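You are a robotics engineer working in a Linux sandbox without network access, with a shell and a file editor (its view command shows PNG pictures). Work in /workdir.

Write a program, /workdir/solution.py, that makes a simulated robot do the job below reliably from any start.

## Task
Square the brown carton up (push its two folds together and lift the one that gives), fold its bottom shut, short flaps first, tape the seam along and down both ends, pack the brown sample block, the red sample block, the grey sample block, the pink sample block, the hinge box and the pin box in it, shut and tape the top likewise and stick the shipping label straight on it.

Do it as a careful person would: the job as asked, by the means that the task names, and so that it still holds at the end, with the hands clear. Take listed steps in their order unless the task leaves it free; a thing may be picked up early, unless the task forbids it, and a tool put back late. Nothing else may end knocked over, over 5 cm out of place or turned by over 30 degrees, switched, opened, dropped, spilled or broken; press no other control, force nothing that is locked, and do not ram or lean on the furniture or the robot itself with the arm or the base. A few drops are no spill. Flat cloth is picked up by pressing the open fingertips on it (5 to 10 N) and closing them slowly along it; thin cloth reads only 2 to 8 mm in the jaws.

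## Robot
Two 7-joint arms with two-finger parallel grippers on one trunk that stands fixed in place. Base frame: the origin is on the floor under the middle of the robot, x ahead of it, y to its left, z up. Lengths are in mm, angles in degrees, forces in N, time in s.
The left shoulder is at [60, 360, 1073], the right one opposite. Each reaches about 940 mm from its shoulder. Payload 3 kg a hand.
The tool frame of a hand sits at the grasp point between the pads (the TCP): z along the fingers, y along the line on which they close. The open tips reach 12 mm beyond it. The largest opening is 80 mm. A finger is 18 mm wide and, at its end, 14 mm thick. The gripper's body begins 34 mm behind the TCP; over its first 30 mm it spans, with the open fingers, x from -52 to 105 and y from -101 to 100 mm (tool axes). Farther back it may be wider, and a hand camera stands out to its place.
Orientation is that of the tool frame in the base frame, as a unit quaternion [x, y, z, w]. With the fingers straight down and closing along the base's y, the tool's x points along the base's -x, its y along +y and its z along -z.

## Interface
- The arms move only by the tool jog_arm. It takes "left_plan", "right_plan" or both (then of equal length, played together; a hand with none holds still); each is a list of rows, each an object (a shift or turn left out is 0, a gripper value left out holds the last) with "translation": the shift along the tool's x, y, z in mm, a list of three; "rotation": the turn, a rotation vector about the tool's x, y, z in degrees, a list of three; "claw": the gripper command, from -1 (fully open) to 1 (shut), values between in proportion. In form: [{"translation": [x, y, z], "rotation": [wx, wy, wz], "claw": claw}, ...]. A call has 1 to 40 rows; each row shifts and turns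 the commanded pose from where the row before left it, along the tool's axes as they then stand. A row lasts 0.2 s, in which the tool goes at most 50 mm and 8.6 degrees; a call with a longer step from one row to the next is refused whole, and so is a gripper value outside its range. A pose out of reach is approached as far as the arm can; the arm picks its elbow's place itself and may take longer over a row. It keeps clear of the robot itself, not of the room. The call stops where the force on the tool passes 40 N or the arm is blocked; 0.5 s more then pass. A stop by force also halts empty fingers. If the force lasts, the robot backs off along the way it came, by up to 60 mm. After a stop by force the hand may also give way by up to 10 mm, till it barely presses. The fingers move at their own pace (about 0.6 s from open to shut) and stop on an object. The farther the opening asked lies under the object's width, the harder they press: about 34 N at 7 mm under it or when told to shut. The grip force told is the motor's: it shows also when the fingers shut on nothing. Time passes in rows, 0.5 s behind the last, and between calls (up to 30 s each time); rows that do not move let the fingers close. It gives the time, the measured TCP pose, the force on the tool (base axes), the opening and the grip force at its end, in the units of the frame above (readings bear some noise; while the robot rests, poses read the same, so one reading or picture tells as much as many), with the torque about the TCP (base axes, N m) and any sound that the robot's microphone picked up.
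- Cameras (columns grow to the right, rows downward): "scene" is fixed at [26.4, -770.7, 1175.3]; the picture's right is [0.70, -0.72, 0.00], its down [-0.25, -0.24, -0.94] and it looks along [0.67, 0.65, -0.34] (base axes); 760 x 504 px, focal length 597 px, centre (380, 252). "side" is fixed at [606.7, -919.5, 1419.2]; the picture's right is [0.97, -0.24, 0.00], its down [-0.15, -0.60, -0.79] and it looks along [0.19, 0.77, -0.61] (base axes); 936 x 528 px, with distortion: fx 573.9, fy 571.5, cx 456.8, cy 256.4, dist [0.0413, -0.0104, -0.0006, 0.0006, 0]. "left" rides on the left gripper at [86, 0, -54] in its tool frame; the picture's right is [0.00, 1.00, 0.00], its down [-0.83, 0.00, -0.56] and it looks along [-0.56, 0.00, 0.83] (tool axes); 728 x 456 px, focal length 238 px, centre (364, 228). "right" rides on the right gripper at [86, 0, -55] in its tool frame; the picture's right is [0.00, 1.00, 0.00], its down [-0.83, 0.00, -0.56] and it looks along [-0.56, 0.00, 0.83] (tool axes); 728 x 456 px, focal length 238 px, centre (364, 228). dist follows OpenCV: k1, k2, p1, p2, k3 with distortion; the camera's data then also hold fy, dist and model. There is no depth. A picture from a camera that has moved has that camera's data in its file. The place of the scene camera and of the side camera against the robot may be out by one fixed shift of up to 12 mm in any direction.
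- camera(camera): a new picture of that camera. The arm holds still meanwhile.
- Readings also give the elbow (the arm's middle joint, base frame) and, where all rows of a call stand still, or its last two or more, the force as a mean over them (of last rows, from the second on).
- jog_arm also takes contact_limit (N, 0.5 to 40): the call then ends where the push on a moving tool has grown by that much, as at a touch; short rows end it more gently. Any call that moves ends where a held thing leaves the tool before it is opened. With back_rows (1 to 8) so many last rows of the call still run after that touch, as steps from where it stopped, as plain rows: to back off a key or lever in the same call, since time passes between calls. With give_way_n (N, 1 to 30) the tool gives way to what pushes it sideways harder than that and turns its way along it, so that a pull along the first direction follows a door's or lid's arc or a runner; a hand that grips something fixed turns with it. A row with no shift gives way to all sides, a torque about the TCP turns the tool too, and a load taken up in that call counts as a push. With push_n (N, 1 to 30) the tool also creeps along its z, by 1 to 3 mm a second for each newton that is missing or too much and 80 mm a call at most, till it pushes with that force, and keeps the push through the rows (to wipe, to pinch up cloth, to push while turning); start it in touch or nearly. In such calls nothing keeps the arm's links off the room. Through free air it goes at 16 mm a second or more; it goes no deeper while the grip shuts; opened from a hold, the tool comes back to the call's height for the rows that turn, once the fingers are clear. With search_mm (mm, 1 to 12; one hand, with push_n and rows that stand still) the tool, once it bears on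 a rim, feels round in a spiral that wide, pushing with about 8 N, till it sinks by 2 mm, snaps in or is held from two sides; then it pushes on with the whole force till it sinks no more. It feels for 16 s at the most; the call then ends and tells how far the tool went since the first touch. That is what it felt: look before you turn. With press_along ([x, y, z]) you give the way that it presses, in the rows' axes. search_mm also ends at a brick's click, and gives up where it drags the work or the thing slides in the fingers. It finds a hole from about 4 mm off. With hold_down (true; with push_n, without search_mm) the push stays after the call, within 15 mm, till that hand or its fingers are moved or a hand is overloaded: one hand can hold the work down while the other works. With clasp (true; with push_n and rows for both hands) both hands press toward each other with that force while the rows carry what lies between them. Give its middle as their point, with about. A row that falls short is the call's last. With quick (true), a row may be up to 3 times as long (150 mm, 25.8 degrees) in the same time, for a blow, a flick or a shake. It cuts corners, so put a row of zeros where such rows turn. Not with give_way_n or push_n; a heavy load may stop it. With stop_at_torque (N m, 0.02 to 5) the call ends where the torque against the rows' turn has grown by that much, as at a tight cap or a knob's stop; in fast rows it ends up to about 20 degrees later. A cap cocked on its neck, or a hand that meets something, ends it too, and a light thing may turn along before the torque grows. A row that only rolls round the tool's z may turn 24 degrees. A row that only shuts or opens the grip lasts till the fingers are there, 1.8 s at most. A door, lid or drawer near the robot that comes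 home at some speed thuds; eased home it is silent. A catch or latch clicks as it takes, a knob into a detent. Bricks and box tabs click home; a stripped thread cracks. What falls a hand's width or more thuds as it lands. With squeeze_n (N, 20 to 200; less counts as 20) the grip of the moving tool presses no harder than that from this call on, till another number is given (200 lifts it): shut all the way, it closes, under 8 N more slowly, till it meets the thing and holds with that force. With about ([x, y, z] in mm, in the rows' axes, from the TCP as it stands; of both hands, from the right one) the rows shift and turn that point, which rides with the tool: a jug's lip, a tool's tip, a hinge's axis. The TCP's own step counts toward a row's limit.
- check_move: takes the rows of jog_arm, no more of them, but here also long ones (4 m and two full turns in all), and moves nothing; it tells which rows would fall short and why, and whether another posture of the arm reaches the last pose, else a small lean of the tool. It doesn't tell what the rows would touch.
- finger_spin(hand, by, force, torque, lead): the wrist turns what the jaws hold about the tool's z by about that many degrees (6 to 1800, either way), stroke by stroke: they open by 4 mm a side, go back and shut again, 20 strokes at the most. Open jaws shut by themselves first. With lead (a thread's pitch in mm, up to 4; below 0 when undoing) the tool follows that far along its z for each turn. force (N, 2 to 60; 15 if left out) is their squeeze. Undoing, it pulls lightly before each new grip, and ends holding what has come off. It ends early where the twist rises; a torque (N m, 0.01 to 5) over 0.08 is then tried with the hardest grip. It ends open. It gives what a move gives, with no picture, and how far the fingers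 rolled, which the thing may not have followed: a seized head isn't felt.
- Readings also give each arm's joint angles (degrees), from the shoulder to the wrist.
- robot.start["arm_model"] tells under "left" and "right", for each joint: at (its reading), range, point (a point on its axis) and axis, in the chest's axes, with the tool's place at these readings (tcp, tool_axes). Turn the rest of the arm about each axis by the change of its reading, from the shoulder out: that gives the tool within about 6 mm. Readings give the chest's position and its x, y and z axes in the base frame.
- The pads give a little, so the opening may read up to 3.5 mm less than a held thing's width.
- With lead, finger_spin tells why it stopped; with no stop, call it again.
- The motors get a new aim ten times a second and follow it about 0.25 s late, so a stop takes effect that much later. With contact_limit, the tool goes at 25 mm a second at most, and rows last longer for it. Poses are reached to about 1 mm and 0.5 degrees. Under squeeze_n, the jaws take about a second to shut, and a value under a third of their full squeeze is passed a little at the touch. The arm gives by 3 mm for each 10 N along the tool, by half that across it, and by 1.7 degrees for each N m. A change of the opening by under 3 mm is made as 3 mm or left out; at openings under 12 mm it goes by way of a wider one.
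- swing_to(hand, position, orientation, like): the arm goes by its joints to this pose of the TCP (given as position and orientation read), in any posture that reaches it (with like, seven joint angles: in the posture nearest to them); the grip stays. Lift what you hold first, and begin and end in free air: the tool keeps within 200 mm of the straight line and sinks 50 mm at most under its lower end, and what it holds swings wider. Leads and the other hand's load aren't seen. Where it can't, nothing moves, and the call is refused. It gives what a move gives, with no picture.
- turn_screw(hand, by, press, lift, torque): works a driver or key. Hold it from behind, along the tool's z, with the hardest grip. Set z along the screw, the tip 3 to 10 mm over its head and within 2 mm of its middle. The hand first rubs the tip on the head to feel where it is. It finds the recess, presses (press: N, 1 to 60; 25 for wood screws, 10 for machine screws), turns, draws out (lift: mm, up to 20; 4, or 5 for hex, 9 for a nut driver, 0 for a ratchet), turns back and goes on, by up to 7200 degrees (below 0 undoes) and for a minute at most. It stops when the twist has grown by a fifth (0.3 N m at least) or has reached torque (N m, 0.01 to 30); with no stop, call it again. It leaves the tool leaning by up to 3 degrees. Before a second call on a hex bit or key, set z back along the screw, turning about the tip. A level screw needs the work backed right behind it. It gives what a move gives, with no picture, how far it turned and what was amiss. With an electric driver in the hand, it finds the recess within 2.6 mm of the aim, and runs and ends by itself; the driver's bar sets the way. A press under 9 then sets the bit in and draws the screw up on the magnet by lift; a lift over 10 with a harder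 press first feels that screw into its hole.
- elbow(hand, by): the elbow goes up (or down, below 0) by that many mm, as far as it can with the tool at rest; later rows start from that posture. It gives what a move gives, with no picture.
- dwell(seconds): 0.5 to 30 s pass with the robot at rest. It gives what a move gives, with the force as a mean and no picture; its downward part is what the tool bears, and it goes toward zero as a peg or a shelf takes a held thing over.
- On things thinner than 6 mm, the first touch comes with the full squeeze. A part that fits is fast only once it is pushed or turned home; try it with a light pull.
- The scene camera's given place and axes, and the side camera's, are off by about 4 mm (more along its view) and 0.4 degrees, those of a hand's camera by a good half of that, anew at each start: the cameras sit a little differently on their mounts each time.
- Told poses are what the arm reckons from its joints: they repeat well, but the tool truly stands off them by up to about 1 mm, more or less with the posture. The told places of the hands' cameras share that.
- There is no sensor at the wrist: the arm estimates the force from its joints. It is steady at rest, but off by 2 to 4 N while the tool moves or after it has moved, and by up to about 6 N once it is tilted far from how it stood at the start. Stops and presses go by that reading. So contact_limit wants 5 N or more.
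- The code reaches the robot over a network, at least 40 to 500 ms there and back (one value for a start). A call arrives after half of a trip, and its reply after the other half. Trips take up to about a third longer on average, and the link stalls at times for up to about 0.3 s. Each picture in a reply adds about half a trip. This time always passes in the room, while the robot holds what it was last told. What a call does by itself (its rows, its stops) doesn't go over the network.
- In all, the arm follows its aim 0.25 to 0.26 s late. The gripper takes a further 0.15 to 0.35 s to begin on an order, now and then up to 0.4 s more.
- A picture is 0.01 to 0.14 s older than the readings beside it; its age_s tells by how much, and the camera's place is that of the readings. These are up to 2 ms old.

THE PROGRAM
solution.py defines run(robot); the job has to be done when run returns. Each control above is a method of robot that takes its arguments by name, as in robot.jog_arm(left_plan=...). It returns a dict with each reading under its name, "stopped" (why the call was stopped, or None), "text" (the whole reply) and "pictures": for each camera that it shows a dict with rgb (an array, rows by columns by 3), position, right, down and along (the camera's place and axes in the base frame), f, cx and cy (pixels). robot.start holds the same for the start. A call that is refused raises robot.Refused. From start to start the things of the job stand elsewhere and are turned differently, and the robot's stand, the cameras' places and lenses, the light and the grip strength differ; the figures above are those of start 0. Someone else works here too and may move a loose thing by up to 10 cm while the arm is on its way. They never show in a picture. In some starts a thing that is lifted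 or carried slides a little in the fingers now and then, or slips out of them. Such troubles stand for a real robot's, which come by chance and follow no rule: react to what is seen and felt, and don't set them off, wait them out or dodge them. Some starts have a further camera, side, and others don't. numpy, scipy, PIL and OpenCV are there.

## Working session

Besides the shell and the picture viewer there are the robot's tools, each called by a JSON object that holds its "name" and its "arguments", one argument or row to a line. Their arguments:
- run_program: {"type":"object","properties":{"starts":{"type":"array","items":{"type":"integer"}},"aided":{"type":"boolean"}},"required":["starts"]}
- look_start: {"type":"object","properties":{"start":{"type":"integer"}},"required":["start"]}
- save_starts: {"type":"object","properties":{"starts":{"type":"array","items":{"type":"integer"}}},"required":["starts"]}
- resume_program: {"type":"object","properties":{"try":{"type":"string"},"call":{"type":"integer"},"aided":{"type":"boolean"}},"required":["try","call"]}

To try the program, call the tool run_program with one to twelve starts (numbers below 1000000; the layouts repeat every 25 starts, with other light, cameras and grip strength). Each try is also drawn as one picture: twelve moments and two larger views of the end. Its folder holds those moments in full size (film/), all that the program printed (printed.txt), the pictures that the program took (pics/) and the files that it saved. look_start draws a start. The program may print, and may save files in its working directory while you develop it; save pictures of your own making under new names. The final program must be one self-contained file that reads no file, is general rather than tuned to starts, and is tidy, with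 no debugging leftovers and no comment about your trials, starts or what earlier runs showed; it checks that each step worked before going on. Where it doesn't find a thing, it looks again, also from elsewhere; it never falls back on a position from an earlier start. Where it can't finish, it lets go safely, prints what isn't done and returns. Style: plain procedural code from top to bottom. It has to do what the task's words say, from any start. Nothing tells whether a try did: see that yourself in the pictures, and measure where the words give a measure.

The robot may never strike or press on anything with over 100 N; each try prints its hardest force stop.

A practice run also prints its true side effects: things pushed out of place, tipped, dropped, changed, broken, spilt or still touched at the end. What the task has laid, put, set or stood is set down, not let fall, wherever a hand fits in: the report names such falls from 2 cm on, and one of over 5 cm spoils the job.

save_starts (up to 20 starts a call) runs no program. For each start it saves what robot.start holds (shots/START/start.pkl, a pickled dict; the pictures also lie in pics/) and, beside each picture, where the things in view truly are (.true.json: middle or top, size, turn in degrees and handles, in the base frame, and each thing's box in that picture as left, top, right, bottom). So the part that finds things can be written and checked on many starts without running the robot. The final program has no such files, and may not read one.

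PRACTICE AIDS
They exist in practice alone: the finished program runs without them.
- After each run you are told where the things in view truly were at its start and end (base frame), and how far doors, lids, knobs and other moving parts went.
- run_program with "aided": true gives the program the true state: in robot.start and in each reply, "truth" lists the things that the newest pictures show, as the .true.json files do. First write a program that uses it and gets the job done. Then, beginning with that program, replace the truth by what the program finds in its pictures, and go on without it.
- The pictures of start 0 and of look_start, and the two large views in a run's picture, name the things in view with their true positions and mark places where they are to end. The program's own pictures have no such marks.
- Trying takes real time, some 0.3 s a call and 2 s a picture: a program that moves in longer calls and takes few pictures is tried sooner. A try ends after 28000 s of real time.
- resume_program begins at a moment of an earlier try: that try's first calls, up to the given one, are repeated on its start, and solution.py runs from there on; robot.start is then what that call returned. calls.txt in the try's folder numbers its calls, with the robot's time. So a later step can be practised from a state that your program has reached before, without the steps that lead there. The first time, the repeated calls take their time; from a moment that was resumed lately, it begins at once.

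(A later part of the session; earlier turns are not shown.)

{"name": "run_program", "arguments": {
  "starts": [0,4,6,7,8,10,11,13],
  "aided": true
}}

```text
start 0: the program ran to its end; ended at 74 s after 41 calls; force stops 0; side effects: none; picture: runs/106_start0/film.png
truly, at the start (base frame, mm): brown carton middle [735.0, -205.0, 742.0], turned -90.0 degrees; sample block middle [581.0, -36.0, 751.0], turned -87.0 degrees; brown carton inside top [690.0, -205.0, 828.0], turned -90.0 degrees; sample block middle [782.0, 197.0, 751.0], turned -50.0 degrees; sample block middle [752.0, 51.0, 751.0], turned 7.0 degrees; sample block middle [659.0, 73.0, 751.0], turned -170.0 degrees; hinge box middle [765.0, -37.0, 756.0], turned 125.0 degrees; pin box middle [587.0, 161.0, 756.0], turned -83.0 degrees; shipping label middle [865.0, 25.0, 815.0], turned -90.0 degrees; brown carton left bottom flap middle [645.0, -170.0, 749.0], turned to 0.0 degrees (shut 90.0, open 0.0); brown carton front bottom flap middle [641.0, -205.0, 742.0], turned to 0.0 degrees (shut 90.0, open 0.0); brown carton back bottom flap middle [641.0, -375.0, 752.0], turned to 0.0 degrees (shut 90.0, open 0.0); brown carton right bottom flap middle [645.0, -410.0, 745.0], turned to -0.0 degrees (shut 90.0, open 0.0); brown carton left wall middle [735.0, -170.0, 749.0], turned to 2.0 degrees (shut 90.0, open 0.0); brown carton back wall middle [735.0, -375.0, 752.0], turned to 178.0 degrees (shut 90.0, open 0.0); label feeder middle [891.0, 25.0, 777.0], turned -90.0 degrees
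truly, at the end (base frame, mm): brown carton middle [744.0, -196.0, 742.0], turned -97.0 degrees; sample block middle [581.0, -36.0, 751.0], turned -87.0 degrees; brown carton inside top [700.0, -190.0, 828.0], turned -97.0 degrees; sample block middle [782.0, 197.0, 751.0], turned -50.0 degrees; sample block middle [752.0, 51.0, 751.0], turned 7.0 degrees; sample block middle [659.0, 73.0, 751.0], turned -170.0 degrees; hinge box middle [766.0, -36.0, 756.0], turned 126.0 degrees; pin box middle [587.0, 161.0, 756.0], turned -83.0 degrees; shipping label middle [865.0, 25.0, 815.0], turned -90.0 degrees; red tape gun middle [786.0, -601.0, 789.0], turned 163.0 degrees; brown carton right wall middle [718.0, -399.0, 745.0], turned to 2.0 degrees (shut 90.0, open 0.0); brown carton right bottom flap middle [629.0, -388.0, 745.0], turned to -0.0 degrees (shut 90.0, open 0.0)
truly, parts that move: brown carton left bottom flap turns from 90 (shut) to 0 (open) degrees: 0 at the start, 0 to 0 on the way, 0 at the end; brown carton front bottom flap turns from 90 (shut) to 0 (open) degrees: 0 at the start, 0 to 0 on the way, 0 at the end; brown carton back bottom flap turns from 90 (shut) to 0 (open) degrees: 0 at the start, 0 to 0.1 on the way, 0.1 at the end; brown carton right bottom flap turns from 90 (shut) to 0 (open) degrees: -0 at the start, -0 to -0 on the way, -0 at the end; brown carton left wall turns from 90 (shut) to 0 (open) degrees: 2 at the start, 2 to 2 on the way, 2 at the end; brown carton back wall turns from 90 (shut) to 0 (open) degrees: 178 at the start, 178 to 178 on the way, 178 at the end; brown carton right wall turns from 90 (shut) to 0 (open) degrees: 2 at the start, 2 to 2 on the way, 2 at the end; brown carton back top flap turns from 90 (shut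) to 0 (open) degrees: 0 at the start, 0 to 0 on the way, 0 at the end
put_gun_back: the right arm can't reach [ 780. -520. 1050.]
put_gun_back: the right arm can't reach [ 780. -520. 1050.]
put_gun_back: the right arm can't reach [ 780. -520. 1050.]
put_gun_back: the right arm can't reach [ 780. -520. 1050.]
0 90 30 FAIL 24 17 search search search search [[875.0, -629.0, 772.0]]

start 4: the program ran to its end; ended at 59 s after 40 calls; force stops 0; side effects: none; picture: runs/106_start4/film.png
truly, at the start (base frame, mm): brown carton middle [735.0, -205.0, 742.0], turned -90.0 degrees; sample block middle [601.0, -5.0, 751.0], turned -87.0 degrees; brown carton inside top [690.0, -205.0, 828.0], turned -90.0 degrees; sample block middle [601.0, 100.0, 751.0], turned -92.0 degrees; sample block middle [681.0, -5.0, 751.0], turned -93.0 degrees; sample block middle [681.0, 100.0, 751.0], turned -88.0 degrees; hinge box middle [761.0, -5.0, 756.0], turned -88.0 degrees; pin box middle [730.0, 184.0, 756.0], turned 19.0 degrees; shipping label middle [865.0, 25.0, 815.0], turned -90.0 degrees; brown carton back bottom flap middle [641.0, -375.0, 752.0], turned to 0.0 degrees (shut 90.0, open 0.0); brown carton right bottom flap middle [645.0, -410.0, 745.0], turned to -0.0 degrees (shut 90.0, open 0.0); brown carton front bottom flap middle [641.0, -205.0, 742.0], turned to 0.0 degrees (shut 90.0, open 0.0); brown carton back wall middle [735.0, -375.0, 752.0], turned to 178.0 degrees (shut 90.0, open 0.0); brown carton left bottom flap middle [645.0, -170.0, 749.0], turned to 0.0 degrees (shut 90.0, open 0.0); brown carton right wall middle [735.0, -411.0, 745.0], turned to 2.0 degrees (shut 90.0, open 0.0); brown carton left wall middle [735.0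, -170.0, 749.0], turned to 2.0 degrees (shut 90.0, open 0.0)
truly, at the end (base frame, mm): brown carton middle [747.0, -188.0, 746.0], turned -97.0 degrees; sample block middle [601.0, -5.0, 751.0], turned -87.0 degrees; brown carton inside top [703.0, -185.0, 833.0], turned -97.0 degrees; sample block middle [601.0, 100.0, 751.0], turned -92.0 degrees; sample block middle [681.0, -5.0, 751.0], turned -93.0 degrees; sample block middle [681.0, 100.0, 751.0], turned -88.0 degrees; hinge box middle [761.0, -5.0, 756.0], turned -88.0 degrees; pin box middle [730.0, 184.0, 756.0], turned 19.0 degrees; shipping label middle [865.0, 25.0, 815.0], turned -90.0 degrees; red tape gun middle [732.0, -504.0, 773.0], turned 165.0 degrees
truly, parts that move: brown carton back bottom flap turns from 90 (shut) to 0 (open) degrees: 0 at the start, 0 to 0.3 on the way, 0.3 at the end; brown carton right bottom flap turns from 90 (shut) to 0 (open) degrees: -0 at the start, -0 to 0.1 on the way, 0.1 at the end; brown carton front bottom flap turns from 90 (shut) to 0 (open) degrees: 0 at the start, 0 to 0 on the way, 0 at the end; brown carton back wall turns from 90 (shut) to 0 (open) degrees: 178 at the start, 178 to 178 on the way, 178 at the end; brown carton left bottom flap turns from 90 (shut) to 0 (open) degrees: 0 at the start, 0 to 0 on the way, 0 at the end; brown carton right wall turns from 90 (shut) to 0 (open) degrees: 2 at the start, 2 to 2 on the way, 2 at the end; brown carton left wall turns from 90 (shut) to 0 (open) degrees: 2 at the start, 2 to 2 on the way, 2 at the end; brown carton back top flap turns from 90 (shut) to 0 (open) degrees: 0 at the start, -0.2 to 0 on the way, -0.2 at the end
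put_gun_back: the right arm can't reach [ 780. -520. 1050.]
put_gun_back: the right arm can't reach [ 780. -520. 1050.]
put_gun_back: the right arm can't reach [ 780. -520. 1050.]
put_gun_back: the right arm can't reach [ 780. -520. 1050.]
0 90 65 FAIL 24 16 search search search search [[827.0, -511.0, 775.0]]

start 6: the program ran to its end; ended at 62 s after 41 calls; force stops 0; side effects: none; picture: runs/106_start6/film.png
truly, at the start (base frame, mm): brown carton middle [709.0, -138.0, 742.0], turned -91.0 degrees; sample block middle [591.0, 50.0, 751.0], turned 172.0 degrees; brown carton inside top [665.0, -137.0, 828.0], turned -91.0 degrees; sample block middle [595.0, 133.0, 751.0], turned 22.0 degrees; sample block middle [685.0, 45.0, 751.0], turned -105.0 degrees; sample block middle [683.0, 146.0, 751.0], turned -80.0 degrees; hinge box middle [776.0, 91.0, 756.0], turned -72.0 degrees; pin box middle [764.0, 193.0, 756.0], turned 126.0 degrees; shipping label middle [869.0, 68.0, 815.0], turned -99.0 degrees; brown carton back bottom flap middle [611.0, -305.0, 752.0], turned to 0.0 degrees (shut 90.0, open 0.0); brown carton front bottom flap middle [615.0, -135.0, 742.0], turned to 0.0 degrees (shut 90.0, open 0.0); brown carton left bottom flap middle [620.0, -100.0, 749.0], turned to 0.0 degrees (shut 90.0, open 0.0); brown carton right bottom flap middle [614.0, -341.0, 745.0], turned to -0.0 degrees (shut 90.0, open 0.0); brown carton back wall middle [705.0, -307.0, 752.0], turned to 178.0 degrees (shut 90.0, open 0.0); brown carton left wall middle [710.0, -103.0, 749.0], turned to 2.0 degrees (shut 90.0, open 0.0); brown carton right wall middle [704.0, -343.0, 745.0], turned to 2.0 degrees (shut 90.0, open 0.0)
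truly, at the end (base frame, mm): brown carton middle [711.0, -134.0, 743.0], turned -92.0 degrees; sample block middle [591.0, 50.0, 751.0], turned 172.0 degrees; brown carton inside top [666.0, -133.0, 830.0], turned -92.0 degrees; sample block middle [595.0, 133.0, 751.0], turned 22.0 degrees; sample block middle [685.0, 45.0, 751.0], turned -105.0 degrees; sample block middle [683.0, 146.0, 751.0], turned -80.0 degrees; hinge box middle [776.0, 91.0, 756.0], turned -72.0 degrees; pin box middle [764.0, 193.0, 756.0], turned 126.0 degrees; shipping label middle [869.0, 68.0, 815.0], turned -99.0 degrees; red tape gun middle [663.0, -520.0, 769.0], turned -92.0 degrees; brown carton left bottom flap middle [622.0, -95.0, 750.0], turned to 0.1 degrees (shut 90.0, open 0.0)
truly, parts that move: brown carton back bottom flap turns from 90 (shut) to 0 (open) degrees: 0 at the start, 0 to 0.2 on the way, 0.2 at the end; brown carton front bottom flap turns from 90 (shut) to 0 (open) degrees: 0 at the start, 0 to 0 on the way, 0 at the end; brown carton left bottom flap turns from 90 (shut) to 0 (open) degrees: 0 at the start, 0 to 0.1 on the way, 0.1 at the end; brown carton right bottom flap turns from 90 (shut) to 0 (open) degrees: -0 at the start, -0 to 0.2 on the way, 0.2 at the end; brown carton back wall turns from 90 (shut) to 0 (open) degrees: 178 at the start, 178 to 178 on the way, 178 at the end; brown carton left wall turns from 90 (shut) to 0 (open) degrees: 2 at the start, 2 to 2 on the way, 2 at the end; brown carton right wall turns from 90 (shut) to 0 (open) degrees: 2 at the start, 2 to 2 on the way, 2 at the end; brown carton right top flap turns from 90 (shut) to 0 (open) degrees: -0 at the start, -0 to 0.1 on the way, 0.1 at the end
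put_gun_back: the right arm can't reach [ 780. -520. 1050.]
put_gun_back: the right arm can't reach [ 780. -520. 1050.]
put_gun_back: the right arm can't reach [ 780. -520. 1050.]
put_gun_back: the right arm can't reach [ 780. -520. 1050.]
0 55 0 FAIL 24 17 search search search search [[648.0, -426.0, 769.0]]

start 7: the program ran to its end; ended at 69 s after 41 calls; force stops 0; side effects: none; picture: runs/106_start7/film.png
truly, at the start (base frame, mm): brown carton middle [770.0, -285.0, 742.0], turned -89.0 degrees; sample block middle [680.0, 137.0, 751.0], turned 162.0 degrees; brown carton inside top [725.0, -285.0, 828.0], turned -89.0 degrees; sample block middle [601.0, 50.0, 751.0], turned -92.0 degrees; sample block middle [647.0, -75.0, 751.0], turned -15.0 degrees; sample block middle [681.0, 50.0, 751.0], turned -88.0 degrees; hinge box middle [761.0, -55.0, 756.0], turned -88.0 degrees; pin box middle [773.0, 62.0, 756.0], turned 3.0 degrees; shipping label middle [865.0, -25.0, 815.0], turned -90.0 degrees; brown carton left bottom flap middle [679.0, -251.0, 749.0], turned to 0.0 degrees (shut 90.0, open 0.0); brown carton front bottom flap middle [676.0, -286.0, 742.0], turned to 0.0 degrees (shut 90.0, open 0.0); brown carton back bottom flap middle [679.0, -456.0, 752.0], turned to 0.0 degrees (shut 90.0, open 0.0); brown carton left wall middle [769.0, -249.0, 749.0], turned to 2.0 degrees (shut 90.0, open 0.0); brown carton right bottom flap middle [684.0, -491.0, 745.0], turned to -0.0 degrees (shut 90.0, open 0.0); brown carton back wall middle [773.0, -454.0, 752.0], turned to 178.0 degrees (shut 90.0, open 0.0); brown carton left top flap middle [859.0, -248.0, 749.0], turned to 0.0 degrees (shut 90.0, open 0.0)
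truly, at the end (base frame, mm): brown carton middle [790.0, -242.0, 746.0], turned -97.0 degrees; sample block middle [680.0, 137.0, 751.0], turned 162.0 degrees; brown carton inside top [745.0, -240.0, 833.0], turned -97.0 degrees; sample block middle [601.0, 50.0, 751.0], turned -92.0 degrees; sample block middle [647.0, -75.0, 751.0], turned -15.0 degrees; sample block middle [681.0, 50.0, 751.0], turned -88.0 degrees; hinge box middle [761.0, -55.0, 756.0], turned -88.0 degrees; pin box middle [773.0, 62.0, 756.0], turned 3.0 degrees; shipping label middle [865.0, -25.0, 815.0], turned -90.0 degrees; red tape gun middle [868.0, -670.0, 772.0], turned 121.0 degrees; brown carton right bottom flap middle [677.0, -435.0, 742.0], turned to 0.0 degrees (shut 90.0, open 0.0); brown carton right wall middle [767.0, -446.0, 742.0], turned to 2.0 degrees (shut 90.0, open 0.0); brown carton back bottom flap middle [677.0, -400.0, 750.0], turned to 0.3 degrees (shut 90.0, open 0.0); brown carton back wall middle [771.0, -411.0, 750.0], turned to 178.0 degrees (shut 90.0, open 0.0)
truly, parts that move: brown carton left bottom flap turns from 90 (shut) to 0 (open) degrees: 0 at the start, 0 to 0 on the way, 0 at the end; brown carton front bottom flap turns from 90 (shut) to 0 (open) degrees: 0 at the start, 0 to 0 on the way, 0 at the end; brown carton back bottom flap turns from 90 (shut) to 0 (open) degrees: 0 at the start, 0 to 0.3 on the way, 0.3 at the end; brown carton left wall turns from 90 (shut) to 0 (open) degrees: 2 at the start, 2 to 2 on the way, 2 at the end; brown carton right bottom flap turns from 90 (shut) to 0 (open) degrees: -0 at the start, -0 to -0 on the way, 0 at the end; brown carton back wall turns from 90 (shut) to 0 (open) degrees: 178 at the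 start, 178 to 178 on the way, 178 at the end; brown carton left top flap turns from 90 (shut) to 0 (open) degrees: 0 at the start, 0 to 0 on the way, 0 at the end; brown carton right wall turns from 90 (shut) to 0 (open) degrees: 2 at the start, 2 to 2 on the way, 2 at the end
put_gun_back: the right arm can't reach [ 780. -520. 1050.]
put_gun_back: the right arm can't reach [ 780. -520. 1050.]
put_gun_back: the right arm can't reach [ 780. -520. 1050.]
put_gun_back: the right arm can't reach [ 780. -520. 1050.]
0 90 111 FAIL 25 16 search search search search [[931.0, -741.0, 774.0]]

start 8: the program ran to its end; ended at 62 s after 41 calls; force stops 0; side effects: none; picture: runs/106_start8/film.png
truly, at the start (base frame, mm): brown carton middle [727.0, -297.0, 742.0], turned -92.0 degrees; sample block middle [598.0, -53.0, 751.0], turned -88.0 degrees; brown carton inside top [682.0, -295.0, 828.0], turned -92.0 degrees; sample block middle [674.0, 201.0, 751.0], turned -114.0 degrees; sample block middle [701.0, -95.0, 751.0], turned -61.0 degrees; sample block middle [842.0, 110.0, 751.0], turned 63.0 degrees; hinge box middle [798.0, -74.0, 756.0], turned 89.0 degrees; pin box middle [680.0, 74.0, 756.0], turned -77.0 degrees; shipping label middle [895.0, -65.0, 815.0], turned -109.0 degrees; brown carton front bottom flap middle [633.0, -293.0, 742.0], turned to 0.0 degrees (shut 90.0, open 0.0); brown carton left bottom flap middle [638.0, -258.0, 749.0], turned to 0.0 degrees (shut 90.0, open 0.0); brown carton back bottom flap middle [626.0, -463.0, 752.0], turned to 0.0 degrees (shut 90.0, open 0.0); brown carton right bottom flap middle [629.0, -498.0, 745.0], turned to -0.0 degrees (shut 90.0, open 0.0); brown carton left wall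 middle [728.0, -262.0, 749.0], turned to 2.0 degrees (shut 90.0, open 0.0); brown carton back wall middle [720.0, -466.0, 752.0], turned to 178.0 degrees (shut 90.0, open 0.0); brown carton left top flap middle [818.0, -265.0, 749.0], turned to 0.0 degrees (shut 90.0, open 0.0)
truly, at the end (base frame, mm): brown carton middle [726.0, -216.0, 744.0], turned -101.0 degrees; sample block middle [595.0, -37.0, 751.0], turned -80.0 degrees; brown carton inside top [682.0, -210.0, 831.0], turned -101.0 degrees; sample block middle [674.0, 201.0, 751.0], turned -114.0 degrees; sample block middle [708.0, -39.0, 751.0], turned -50.0 degrees; sample block middle [842.0, 110.0, 751.0], turned 63.0 degrees; hinge box middle [801.0, -63.0, 756.0], turned 80.0 degrees; pin box middle [680.0, 74.0, 756.0], turned -77.0 degrees; shipping label middle [895.0, -65.0, 815.0], turned -109.0 degrees; red tape gun middle [665.0, -545.0, 769.0], turned -101.0 degrees; brown carton right wall middle [687.0, -418.0, 743.0], turned to 2.0 degrees (shut 90.0, open 0.0); brown carton right top flap middle [775.0, -435.0, 743.0], turned to 0.2 degrees (shut 90.0, open 0.0); brown carton right bottom flap middle [599.0, -400.0, 743.0], turned to -0.0 degrees (shut 90.0, open 0.0); brown carton back wall middle [694.0, -383.0, 750.0], turned to 178.0 degrees (shut 90.0, open 0.0)
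truly, parts that move: brown carton front bottom flap turns from 90 (shut) to 0 (open) degrees: 0 at the start, 0 to 0 on the way, 0 at the end; brown carton left bottom flap turns from 90 (shut) to 0 (open) degrees: 0 at the start, 0 to 0 on the way, 0 at the end; brown carton back bottom flap turns from 90 (shut) to 0 (open) degrees: 0 at the start, 0 to 0 on the way, 0 at the end; brown carton right bottom flap turns from 90 (shut) to 0 (open) degrees: -0 at the start, -0 to -0 on the way, -0 at the end; brown carton left wall turns from 90 (shut) to 0 (open) degrees: 2 at the start, 2 to 2 on the way, 2 at the end; brown carton back wall turns from 90 (shut) to 0 (open) degrees: 178 at the start, 178 to 178 on the way, 178 at the end; brown carton left top flap turns from 90 (shut) to 0 (open) degrees: 0 at the start, 0 to 0 on the way, 0 at the end; brown carton back top flap turns from 90 (shut) to 0 (open) degrees: 0 at the start, 0 to 0 on the way, 0 at the end
put_gun_back: the right arm can't reach [ 780. -520. 1050.]
put_gun_back: the right arm can't reach [ 780. -520. 1050.]
put_gun_back: the right arm can't reach [ 780. -520. 1050.]
put_gun_back: the right arm can't reach [ 780. -520. 1050.]
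0 55 0 FAIL 24 17 search search search search [[665.0, -450.0, 769.0]]

start 10: the program ran to its end; ended at 73 s after 41 calls; force stops 0; side effects: none; picture: runs/106_start10/film.png
truly, at the start (base frame, mm): brown carton middle [711.0, -150.0, 742.0], turned -84.0 degrees; sample block middle [588.0, 148.0, 751.0], turned 8.0 degrees; brown carton inside top [667.0, -155.0, 828.0], turned -84.0 degrees; sample block middle [708.0, 277.0, 751.0], turned 64.0 degrees; sample block middle [619.0, 32.0, 751.0], turned -85.0 degrees; sample block middle [611.0, 264.0, 751.0], turned -4.0 degrees; hinge box middle [751.0, 130.0, 756.0], turned -81.0 degrees; pin box middle [870.0, 239.0, 756.0], turned 147.0 degrees; shipping label middle [844.0, 101.0, 815.0], turned -100.0 degrees; brown carton left bottom flap middle [618.0, -125.0, 749.0], turned to 0.0 degrees (shut 90.0, open 0.0); brown carton front bottom flap middle [618.0, -160.0, 742.0], turned to 0.0 degrees (shut 90.0, open 0.0); brown carton left wall middle [708.0, -115.0, 749.0], turned to 2.0 degrees (shut 90.0, open 0.0); brown carton back bottom flap middle [636.0, -329.0, 752.0], turned to 0.0 degrees (shut 90.0, open 0.0); brown carton back wall middle [729.0, -319.0, 752.0], turned to 178.0 degrees (shut 90.0, open 0.0); brown carton left top flap middle [797.0, -106.0, 749.0], turned to 0.0 degrees (shut 90.0, open 0.0); brown carton front top flap middle [805.0, -140.0, 742.0], turned to 0.0 degrees (shut 90.0, open 0.0)
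truly, at the end (base frame, mm): brown carton middle [715.0, -148.0, 742.0], turned -86.0 degrees; sample block middle [588.0, 148.0, 751.0], turned 8.0 degrees; brown carton inside top [670.0, -151.0, 828.0], turned -86.0 degrees; sample block middle [708.0, 277.0, 751.0], turned 64.0 degrees; sample block middle [619.0, 32.0, 751.0], turned -85.0 degrees; sample block middle [611.0, 264.0, 751.0], turned -4.0 degrees; hinge box middle [751.0, 130.0, 756.0], turned -81.0 degrees; pin box middle [870.0, 239.0, 756.0], turned 147.0 degrees; shipping label middle [844.0, 101.0, 815.0], turned -100.0 degrees; red tape gun middle [767.0, -585.0, 789.0], turned 147.0 degrees; brown carton left bottom flap middle [623.0, -119.0, 749.0], turned to 0.0 degrees (shut 90.0, open 0.0)
truly, parts that move: brown carton left bottom flap turns from 90 (shut) to 0 (open) degrees: 0 at the start, 0 to 0 on the way, 0 at the end; brown carton front bottom flap turns from 90 (shut) to 0 (open) degrees: 0 at the start, 0 to 0 on the way, 0 at the end; brown carton left wall turns from 90 (shut) to 0 (open) degrees: 2 at the start, 2 to 2 on the way, 2 at the end; brown carton back bottom flap turns from 90 (shut) to 0 (open) degrees: 0 at the start, 0 to 0 on the way, 0 at the end; brown carton back wall turns from 90 (shut) to 0 (open) degrees: 178 at the start, 178 to 178 on the way, 178 at the end; brown carton left top flap turns from 90 (shut) to 0 (open) degrees: 0 at the start, 0 to 0 on the way, 0 at the end; brown carton front top flap turns from 90 (shut) to 0 (open) degrees: 0 at the start, 0 to 0 on the way, 0 at the end; brown carton right bottom flap turns from 90 (shut) to 0 (open) degrees: -0 at the start, -0 to -0 on the way, -0 at the end
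put_gun_back: the right arm can't reach [ 780. -520. 1050.]
put_gun_back: the right arm can't reach [ 780. -520. 1050.]
put_gun_back: the right arm can't reach [ 780. -520. 1050.]
put_gun_back: the right arm can't reach [ 780. -520. 1050.]
0 90 20 FAIL 24 17 search search search search [[846.0, -635.0, 772.0]]

start 11: the program ran to its end; ended at 74 s after 41 calls; force stops 0; side effects: none; picture: runs/106_start11/film.png
truly, at the start (base frame, mm): brown carton middle [698.0, -242.0, 742.0], turned -94.0 degrees; sample block middle [594.0, -72.0, 751.0], turned 7.0 degrees; brown carton inside top [654.0, -239.0, 828.0], turned -94.0 degrees; sample block middle [621.0, 48.0, 751.0], turned 137.0 degrees; sample block middle [757.0, -39.0, 751.0], turned -97.0 degrees; sample block middle [876.0, 83.0, 751.0], turned 92.0 degrees; hinge box middle [756.0, 192.0, 756.0], turned 46.0 degrees; pin box middle [742.0, 61.0, 756.0], turned 81.0 degrees; shipping label middle [880.0, -65.0, 815.0], turned -112.0 degrees; brown carton back bottom flap middle [593.0, -405.0, 752.0], turned to 0.0 degrees (shut 90.0, open 0.0); brown carton right bottom flap middle [595.0, -441.0, 745.0], turned to -0.0 degrees (shut 90.0, open 0.0); brown carton back wall middle [687.0, -412.0, 752.0], turned to 178.0 degrees (shut 90.0, open 0.0); brown carton front bottom flap middle [605.0, -236.0, 742.0], turned to 0.0 degrees (shut 90.0, open 0.0); brown carton right wall middle [684.0, -447.0, 745.0], turned to 2.0 degrees (shut 90.0, open 0.0); brown carton left bottom flap middle [611.0, -201.0, 749.0], turned to 0.0 degrees (shut 90.0, open 0.0); brown carton left wall middle [701.0, -207.0, 749.0], turned to 2.0 degrees (shut 90.0, open 0.0)
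truly, at the end (base frame, mm): brown carton middle [714.0, -223.0, 746.0], turned -84.0 degrees; sample block middle [596.0, -68.0, 751.0], turned 3.0 degrees; brown carton inside top [670.0, -231.0, 833.0], turned -84.0 degrees; sample block middle [621.0, 48.0, 751.0], turned 137.0 degrees; sample block middle [757.0, -39.0, 751.0], turned -97.0 degrees; sample block middle [876.0, 83.0, 751.0], turned 92.0 degrees; hinge box middle [756.0, 192.0, 756.0], turned 46.0 degrees; pin box middle [742.0, 61.0, 756.0], turned 81.0 degrees; shipping label middle [887.0, -50.0, 815.0], turned -119.0 degrees; red tape gun middle [842.0, -575.0, 771.0], turned 103.0 degrees; brown carton right bottom flap middle [647.0, -437.0, 742.0], turned to -0.0 degrees (shut 90.0, open 0.0); brown carton back bottom flap middle [639.0, -402.0, 750.0], turned to 0.4 degrees (shut 90.0, open 0.0); brown carton right wall middle [737.0, -427.0, 742.0], turned to 2.0 degrees (shut 90.0, open 0.0); brown carton back wall middle [733.0, -392.0, 750.0], turned to 178.0 degrees (shut 90.0, open 0.0)
truly, parts that move: brown carton back bottom flap turns from 90 (shut) to 0 (open) degrees: 0 at the start, 0 to 0.4 on the way, 0.4 at the end; brown carton right bottom flap turns from 90 (shut) to 0 (open) degrees: -0 at the start, -0 to -0 on the way, -0 at the end; brown carton back wall turns from 90 (shut) to 0 (open) degrees: 178 at the start, 177.5 to 178 on the way, 178 at the end; brown carton front bottom flap turns from 90 (shut) to 0 (open) degrees: 0 at the start, 0 to 0 on the way, 0 at the end; brown carton right wall turns from 90 (shut) to 0 (open) degrees: 2 at the start, 2 to 2.5 on the way, 2 at the end; brown carton left bottom flap turns from 90 (shut) to 0 (open) degrees: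 0 at the start, 0 to 0 on the way, 0 at the end; brown carton left wall turns from 90 (shut) to 0 (open) degrees: 2 at the start, 2 to 2 on the way, 2 at the end; brown carton back top flap turns from 90 (shut) to 0 (open) degrees: 0 at the start, 0 to 0.4 on the way, 0.4 at the end
put_gun_back: the right arm can't reach [ 780. -520. 1050.]
put_gun_back: the right arm can't reach [ 780. -520. 1050.]
put_gun_back: the right arm can't reach [ 780. -520. 1050.]
put_gun_back: the right arm can't reach [ 780. -520. 1050.]
0 90 108 FAIL 25 16 search search search search [[881.0, -662.0, 765.0]]

start 13: the program ran to its end; ended at 65 s after 41 calls; force stops 0; side effects: none; picture: runs/106_start13/film.png
truly, at the start (base frame, mm): brown carton middle [740.0, -123.0, 742.0], turned -90.0 degrees; sample block middle [619.0, 150.0, 751.0], turned -170.0 degrees; brown carton inside top [695.0, -123.0, 828.0], turned -90.0 degrees; sample block middle [591.0, 262.0, 751.0], turned 110.0 degrees; sample block middle [785.0, 60.0, 751.0], turned 94.0 degrees; sample block middle [670.0, 77.0, 751.0], turned -177.0 degrees; hinge box middle [667.0, 296.0, 756.0], turned 96.0 degrees; pin box middle [731.0, 179.0, 756.0], turned -153.0 degrees; shipping label middle [913.0, 89.0, 815.0], turned -109.0 degrees; brown carton back bottom flap middle [646.0, -293.0, 752.0], turned to 0.0 degrees (shut 90.0, open 0.0); brown carton right bottom flap middle [650.0, -328.0, 745.0], turned to -0.0 degrees (shut 90.0, open 0.0); brown carton back wall middle [740.0, -293.0, 752.0], turned to 178.0 degrees (shut 90.0, open 0.0); brown carton front bottom flap middle [646.0, -123.0, 742.0], turned to 0.0 degrees (shut 90.0, open 0.0); brown carton left bottom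 flap middle [650.0, -88.0, 749.0], turned to 0.0 degrees (shut 90.0, open 0.0); brown carton right wall middle [740.0, -328.0, 745.0], turned to 2.0 degrees (shut 90.0, open 0.0); brown carton left wall middle [740.0, -88.0, 749.0], turned to 2.0 degrees (shut 90.0, open 0.0)
truly, at the end (base frame, mm): brown carton middle [741.0, -122.0, 743.0], turned -91.0 degrees; sample block middle [619.0, 150.0, 751.0], turned -170.0 degrees; brown carton inside top [697.0, -122.0, 829.0], turned -91.0 degrees; sample block middle [591.0, 262.0, 751.0], turned 110.0 degrees; sample block middle [785.0, 60.0, 751.0], turned 94.0 degrees; sample block middle [670.0, 77.0, 751.0], turned -177.0 degrees; hinge box middle [667.0, 296.0, 756.0], turned 96.0 degrees; pin box middle [731.0, 179.0, 756.0], turned -153.0 degrees; shipping label middle [913.0, 89.0, 815.0], turned -109.0 degrees; red tape gun middle [652.0, -523.0, 769.0], turned -86.0 degrees; brown carton left bottom flap middle [652.0, -86.0, 750.0], turned to 0.2 degrees (shut 90.0, open 0.0)
truly, parts that move: brown carton back bottom flap turns from 90 (shut) to 0 (open) degrees: 0 at the start, 0 to 0.4 on the way, 0.4 at the end; brown carton right bottom flap turns from 90 (shut) to 0 (open) degrees: -0 at the start, -0.1 to -0 on the way, -0.1 at the end; brown carton back wall turns from 90 (shut) to 0 (open) degrees: 178 at the start, 178 to 178 on the way, 178 at the end; brown carton front bottom flap turns from 90 (shut) to 0 (open) degrees: 0 at the start, 0 to 0 on the way, 0 at the end; brown carton left bottom flap turns from 90 (shut) to 0 (open) degrees: 0 at the start, 0 to 0.2 on the way, 0.2 at the end; brown carton right wall turns from 90 (shut) to 0 (open) degrees: 2 at the start, 2 to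 2 on the way, 2 at the end; brown carton left wall turns from 90 (shut) to 0 (open) degrees: 2 at the start, 2 to 2 on the way, 2 at the end; brown carton back top flap turns from 90 (shut) to 0 (open) degrees: 0 at the start, 0 to 0.2 on the way, 0.2 at the end
put_gun_back: the right arm can't reach [ 780. -520. 1050.]
put_gun_back: the right arm can't reach [ 780. -520. 1050.]
put_gun_back: the right arm can't reach [ 780. -520. 1050.]
put_gun_back: the right arm can't reach [ 780. -520. 1050.]
0 55 0 FAIL 24 17 search search search search [[627.0, -431.0, 769.0]]
```

```bash
cd /workdir && wc -l src/* && cat src/e_gun.py
```

```text
   76 src/a_base.py
  256 src/b_arm.py
  358 src/c_see.py
   91 src/d_survey.py
  198 src/e_gun.py
  236 src/f_items.py
  134 src/g_square.py
   87 src/h_flaps.py
  180 src/i_tape.py
   66 src/j_turn.py
   48 src/k_pack.py
  111 src/l_label.py
   74 src/m_run.py
 1915 total


# ---------------------------------------------------------------- the tape gun

GUN_PARK = vec(630, -760, 0, ON_PLATE)
GUN_GRIP = vec(62, 0, 31)


def gun_grip(values):
    """The grip on the gun that lies at values: from above, on the handle, close to the roll."""
    turn = rot(Z, values[2])
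    return vec(*values[:2], TABLE) + turn @ (vec(15, 0, 38) if values[3] == ON_ROLL else GUN_GRIP), turn @ DOWN


def handle_width():
    """How wide the gun's handle shows in the hand's camera, which changes if the gun swings or slides in the fingers."""
    return (colour_mask(look("right"), "red")[5:40, 230:500] > 0.5).sum(1).mean()


def gun_sits_well():
    return 17 < opening("right") < 24 and abs(handle_width() - state["handle"]) < 0.13 * state["handle"]


def on_nose(tilt):
    """The hand when the gun is tilted up on its nose by that much. Past 50 degrees the nose leaves the table.

    A gun that is held level in the air swings down or slips out, so the table bears it till it nearly hangs.
    """
    height = 30 * cos(tilt) + 185 * sin(tilt) + 1.25 * max(0, tilt - 50) + max(0, 2 - tilt)
    return vec(660 + 0.67 * tilt, 0.45 * tilt - 620, TABLE + height), rot(Z, -90 - 0.47 * tilt) @ rot(Y, tilt) @ DOWN


def carry_gun(*way):
    if way and opening("right") > 10:
        move(right=list(way), speed=90, turn=22, until_lost=True)


def turning_to(pose):
    """Waypoints that turn the upright right hand to pose, the way round that its wrist can go."""
    return [(pose[0], tool(-Z, turn[:, 0])) for _, turn in glide("right", pose)]


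def slide_gun(pose):
    """Slides the held gun over the table; a wide turn is made where there is room for it."""
    if np.trace(aim("right")[1].T @ pose[1]) < 1 + 2 * cos(40):
        carry_gun((on_nose(0)[0], aim("right")[1]))
        carry_gun(*turning_to((on_nose(0)[0], pose[1])))
    carry_gun(pose)


def butt_grips(values, pitches=(0,)):
    """Grips on the end of the gun's handle, with the hand either way round."""
    turn = rot(Z, values[2])
    position = vec(*values[:2], TABLE) + turn @ vec(-42, 0, 28)
    return [(position, turn @ rot(Z, spin) @ rot(Y, pitch) @ DOWN) for pitch in pitches for spin in (0, 180)]


def ease(*holds):
    return min(25, *(leeway("right", hold) for hold in holds))


def close_on_gun(hold, widest=24):
    """Comes down on the handle and grips it. Tells whether that worked, and else rises again."""
    travel(right=shifted(hold, 80 * Z, 50))
    move(right=shifted(hold, 35 * Z))
    if not move(right=hold, contact_limit=15):
        grip("right", 0, squeeze_n=200)
        if 17 < opening("right") < widest:
            return True
    let_gun_go(None)
    return False


def let_gun_go(values):
    """Opens the hand and rises. The gun is then expected at values, unless it had slipped out before."""
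    state["gun"], state["right", "load"] = values if opening("right") > 10 else None, None
    grip("right", 50)
    rise("right", TABLE + 150)


def lay_handle_down(handle):
    """Takes a gun that stands on its nose or leans on something by the upper end of its handle, and lowers that in the open."""
    heading, rising = rot(Z, handle[3]), min(handle[4], 40)
    position = handle[:3] + heading @ rot(Y, -handle[4]) @ (rising * X)
    x, y, _ = vec(690, -640, 0) + heading @ (2 * rising * X)
    hold = max(((position, heading @ rot(Z, spin) @ DOWN) for spin in (180, 0)), key=ease)
    if close_on_gun(hold, 42):
        carry_gun((vec(x, y, position[2]), hold[1]), (vec(x, y, min(position[2], TABLE + 55)), hold[1]))
        let_gun_go(None)


def search_gun():
    """Looks for the gun from high up, and lays it down if it doesn't lie on the table."""
    rise("right", 1030)
    pics = []
    for x, y in ((640, -680), (780, -520), (660, -420)):
        travel(right=(vec(x, y, 1050), rot(Y, 15) @ DOWN, 50))
        pics.append(look("right"))
    values, quality = max(map(see_gun, pics), key=lambda seen: seen[1])
    handle, certainty = see_handle(pics)
    state["gun"] = values if quality > 0.5 else None
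    if certainty > 0.5 and (handle[2] > TABLE + 55 or quality <= 0.5):
        lay_handle_down(handle)


def find_gun():
    """Looks at the gun from close above. If it is not where it was expected, searches for it."""
    for _ in range(8):
        if state["gun"] is None:
            search_gun()
            continue
        x, y = state["gun"][:2]
        travel(right=(vec(min(x + 30, 60 + np.sqrt(max(750 ** 2 - (y + 360) ** 2, 0))), y, TABLE + 180), DOWN, 50))
        values, quality = see_gun(look("right"))
        state["gun"] = values if quality > 0.5 else None
        if quality > 0.5 and np.linalg.norm(values[:2] - (x, y)) < 25:
            return values
    raise Trouble("the tape gun was not found")


def draw_gun_near(values):
    """Slides and turns a gun that the arm can't take as it lies toward where it can."""
    goal = values + vec(*35 * unit(vec(640, -640) - values[:2]), np.clip(np.clip(values[2], -45, 45) - values[2], -40, 40), 0)
    start, end = max(zip(*(butt_grips(place, (0, -14, 20, 40)) for place in (values, goal))), key=lambda holds: ease(*holds))
    if close_on_gun(start, 40):
        carry_gun(shifted(end, Z))
        let_gun_go(goal)


def turn_gun_over(values, hold):
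    """Lets a gun that lies on its back swing down from the fingers, and lays it down toward its other side."""
    turn = rot(Z, 180 - values[2]) @ hold[1]
    if close_on_gun(hold):
        move(right=[shifted(hold, 150 * Z), (vec(620, -680, 1075), hold[1])], speed=100)
        way = [(vec(900 - 320 * sin(angle), -680, TABLE + 31 + 300 * cos(angle)), rot(Y, 0.6 * angle - 54) @ turn) for angle in range(15, 91, 5)]
        travel(right=(vec(620, -680, 1075), turn))
        move(right=[shifted(way[0], 15 * Z), *way], speed=80, turn=25)
        let_gun_go(vec(622, -680, 0, ON_PLATE))


def tip_gun_over(hold):
    """Leans a gun that stands on its roll toward its plate, and lets it sink onto that side."""
    leaning = (vec(635, -620, TABLE + 75), rot(X, 45) @ DOWN)
    if close_on_gun(hold, 40):
        carry_gun(shifted(hold, 35 * Z), (leaning[0], hold[1]))
        carry_gun(*turning_to((leaning[0], DOWN)), leaning)
        grip("right", 70)
        move(right=shifted(aim("right"), 60 * Z - 60 * aim("right")[1][:, 2]))
        state["gun"] = None


def take_gun():
    """Grips the gun on the table; if it lies badly, sets that right first."""
    for _ in range(12):
        values = find_gun()
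        hold = max(butt_grips(values), key=ease) if values[3] == ON_BACK else gun_grip(values)
        if ease(hold) < 20:
            draw_gun_near(values)
        elif values[3] == ON_ROLL:
            tip_gun_over(hold)
        elif values[3] == ON_BACK:
            turn_gun_over(values, hold)
        elif close_on_gun(hold):
            state.setdefault("gun's place", values)
            state["handle"], state["right", "load"] = handle_width(), values
            return
    raise Trouble("the tape gun could not be gripped")


def put_gun(values):
    """Lays the gun down if it is off the table, slides it to values and lets go."""
    height = aim("right")[0][2]
    way = [pose for pose in map(on_nose, range(90, -1, -10)) if pose[0][2] < height - 5]
    if height > on_nose(90)[0][2] + 5:
        way.insert(0, shifted(way[0], (height - way[0][0][2]) * Z))
    carry_gun(*way)
    slide_gun(shifted(gun_grip(values), Z))
    let_gun_go(values)


def move_gun(goal, lies_well):
    for _ in range(4):
        values = find_gun()
        if lies_well(values) and values[3] == ON_PLATE:
            return
        take_gun()
        put_gun(goal)
    raise Trouble("the tape gun could not be laid in its place")


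def park_gun():
    """Lays the gun out of the carton's way."""
    move_gun(GUN_PARK, lambda values: values[1] < GUN_PARK[1] + 30)


def put_gun_back():
    place = state["gun's place"]
    move_gun(place, lambda values: np.linalg.norm(values[:2] - place[:2]) < 25 and abs(values[2] - place[2]) < 12)
```

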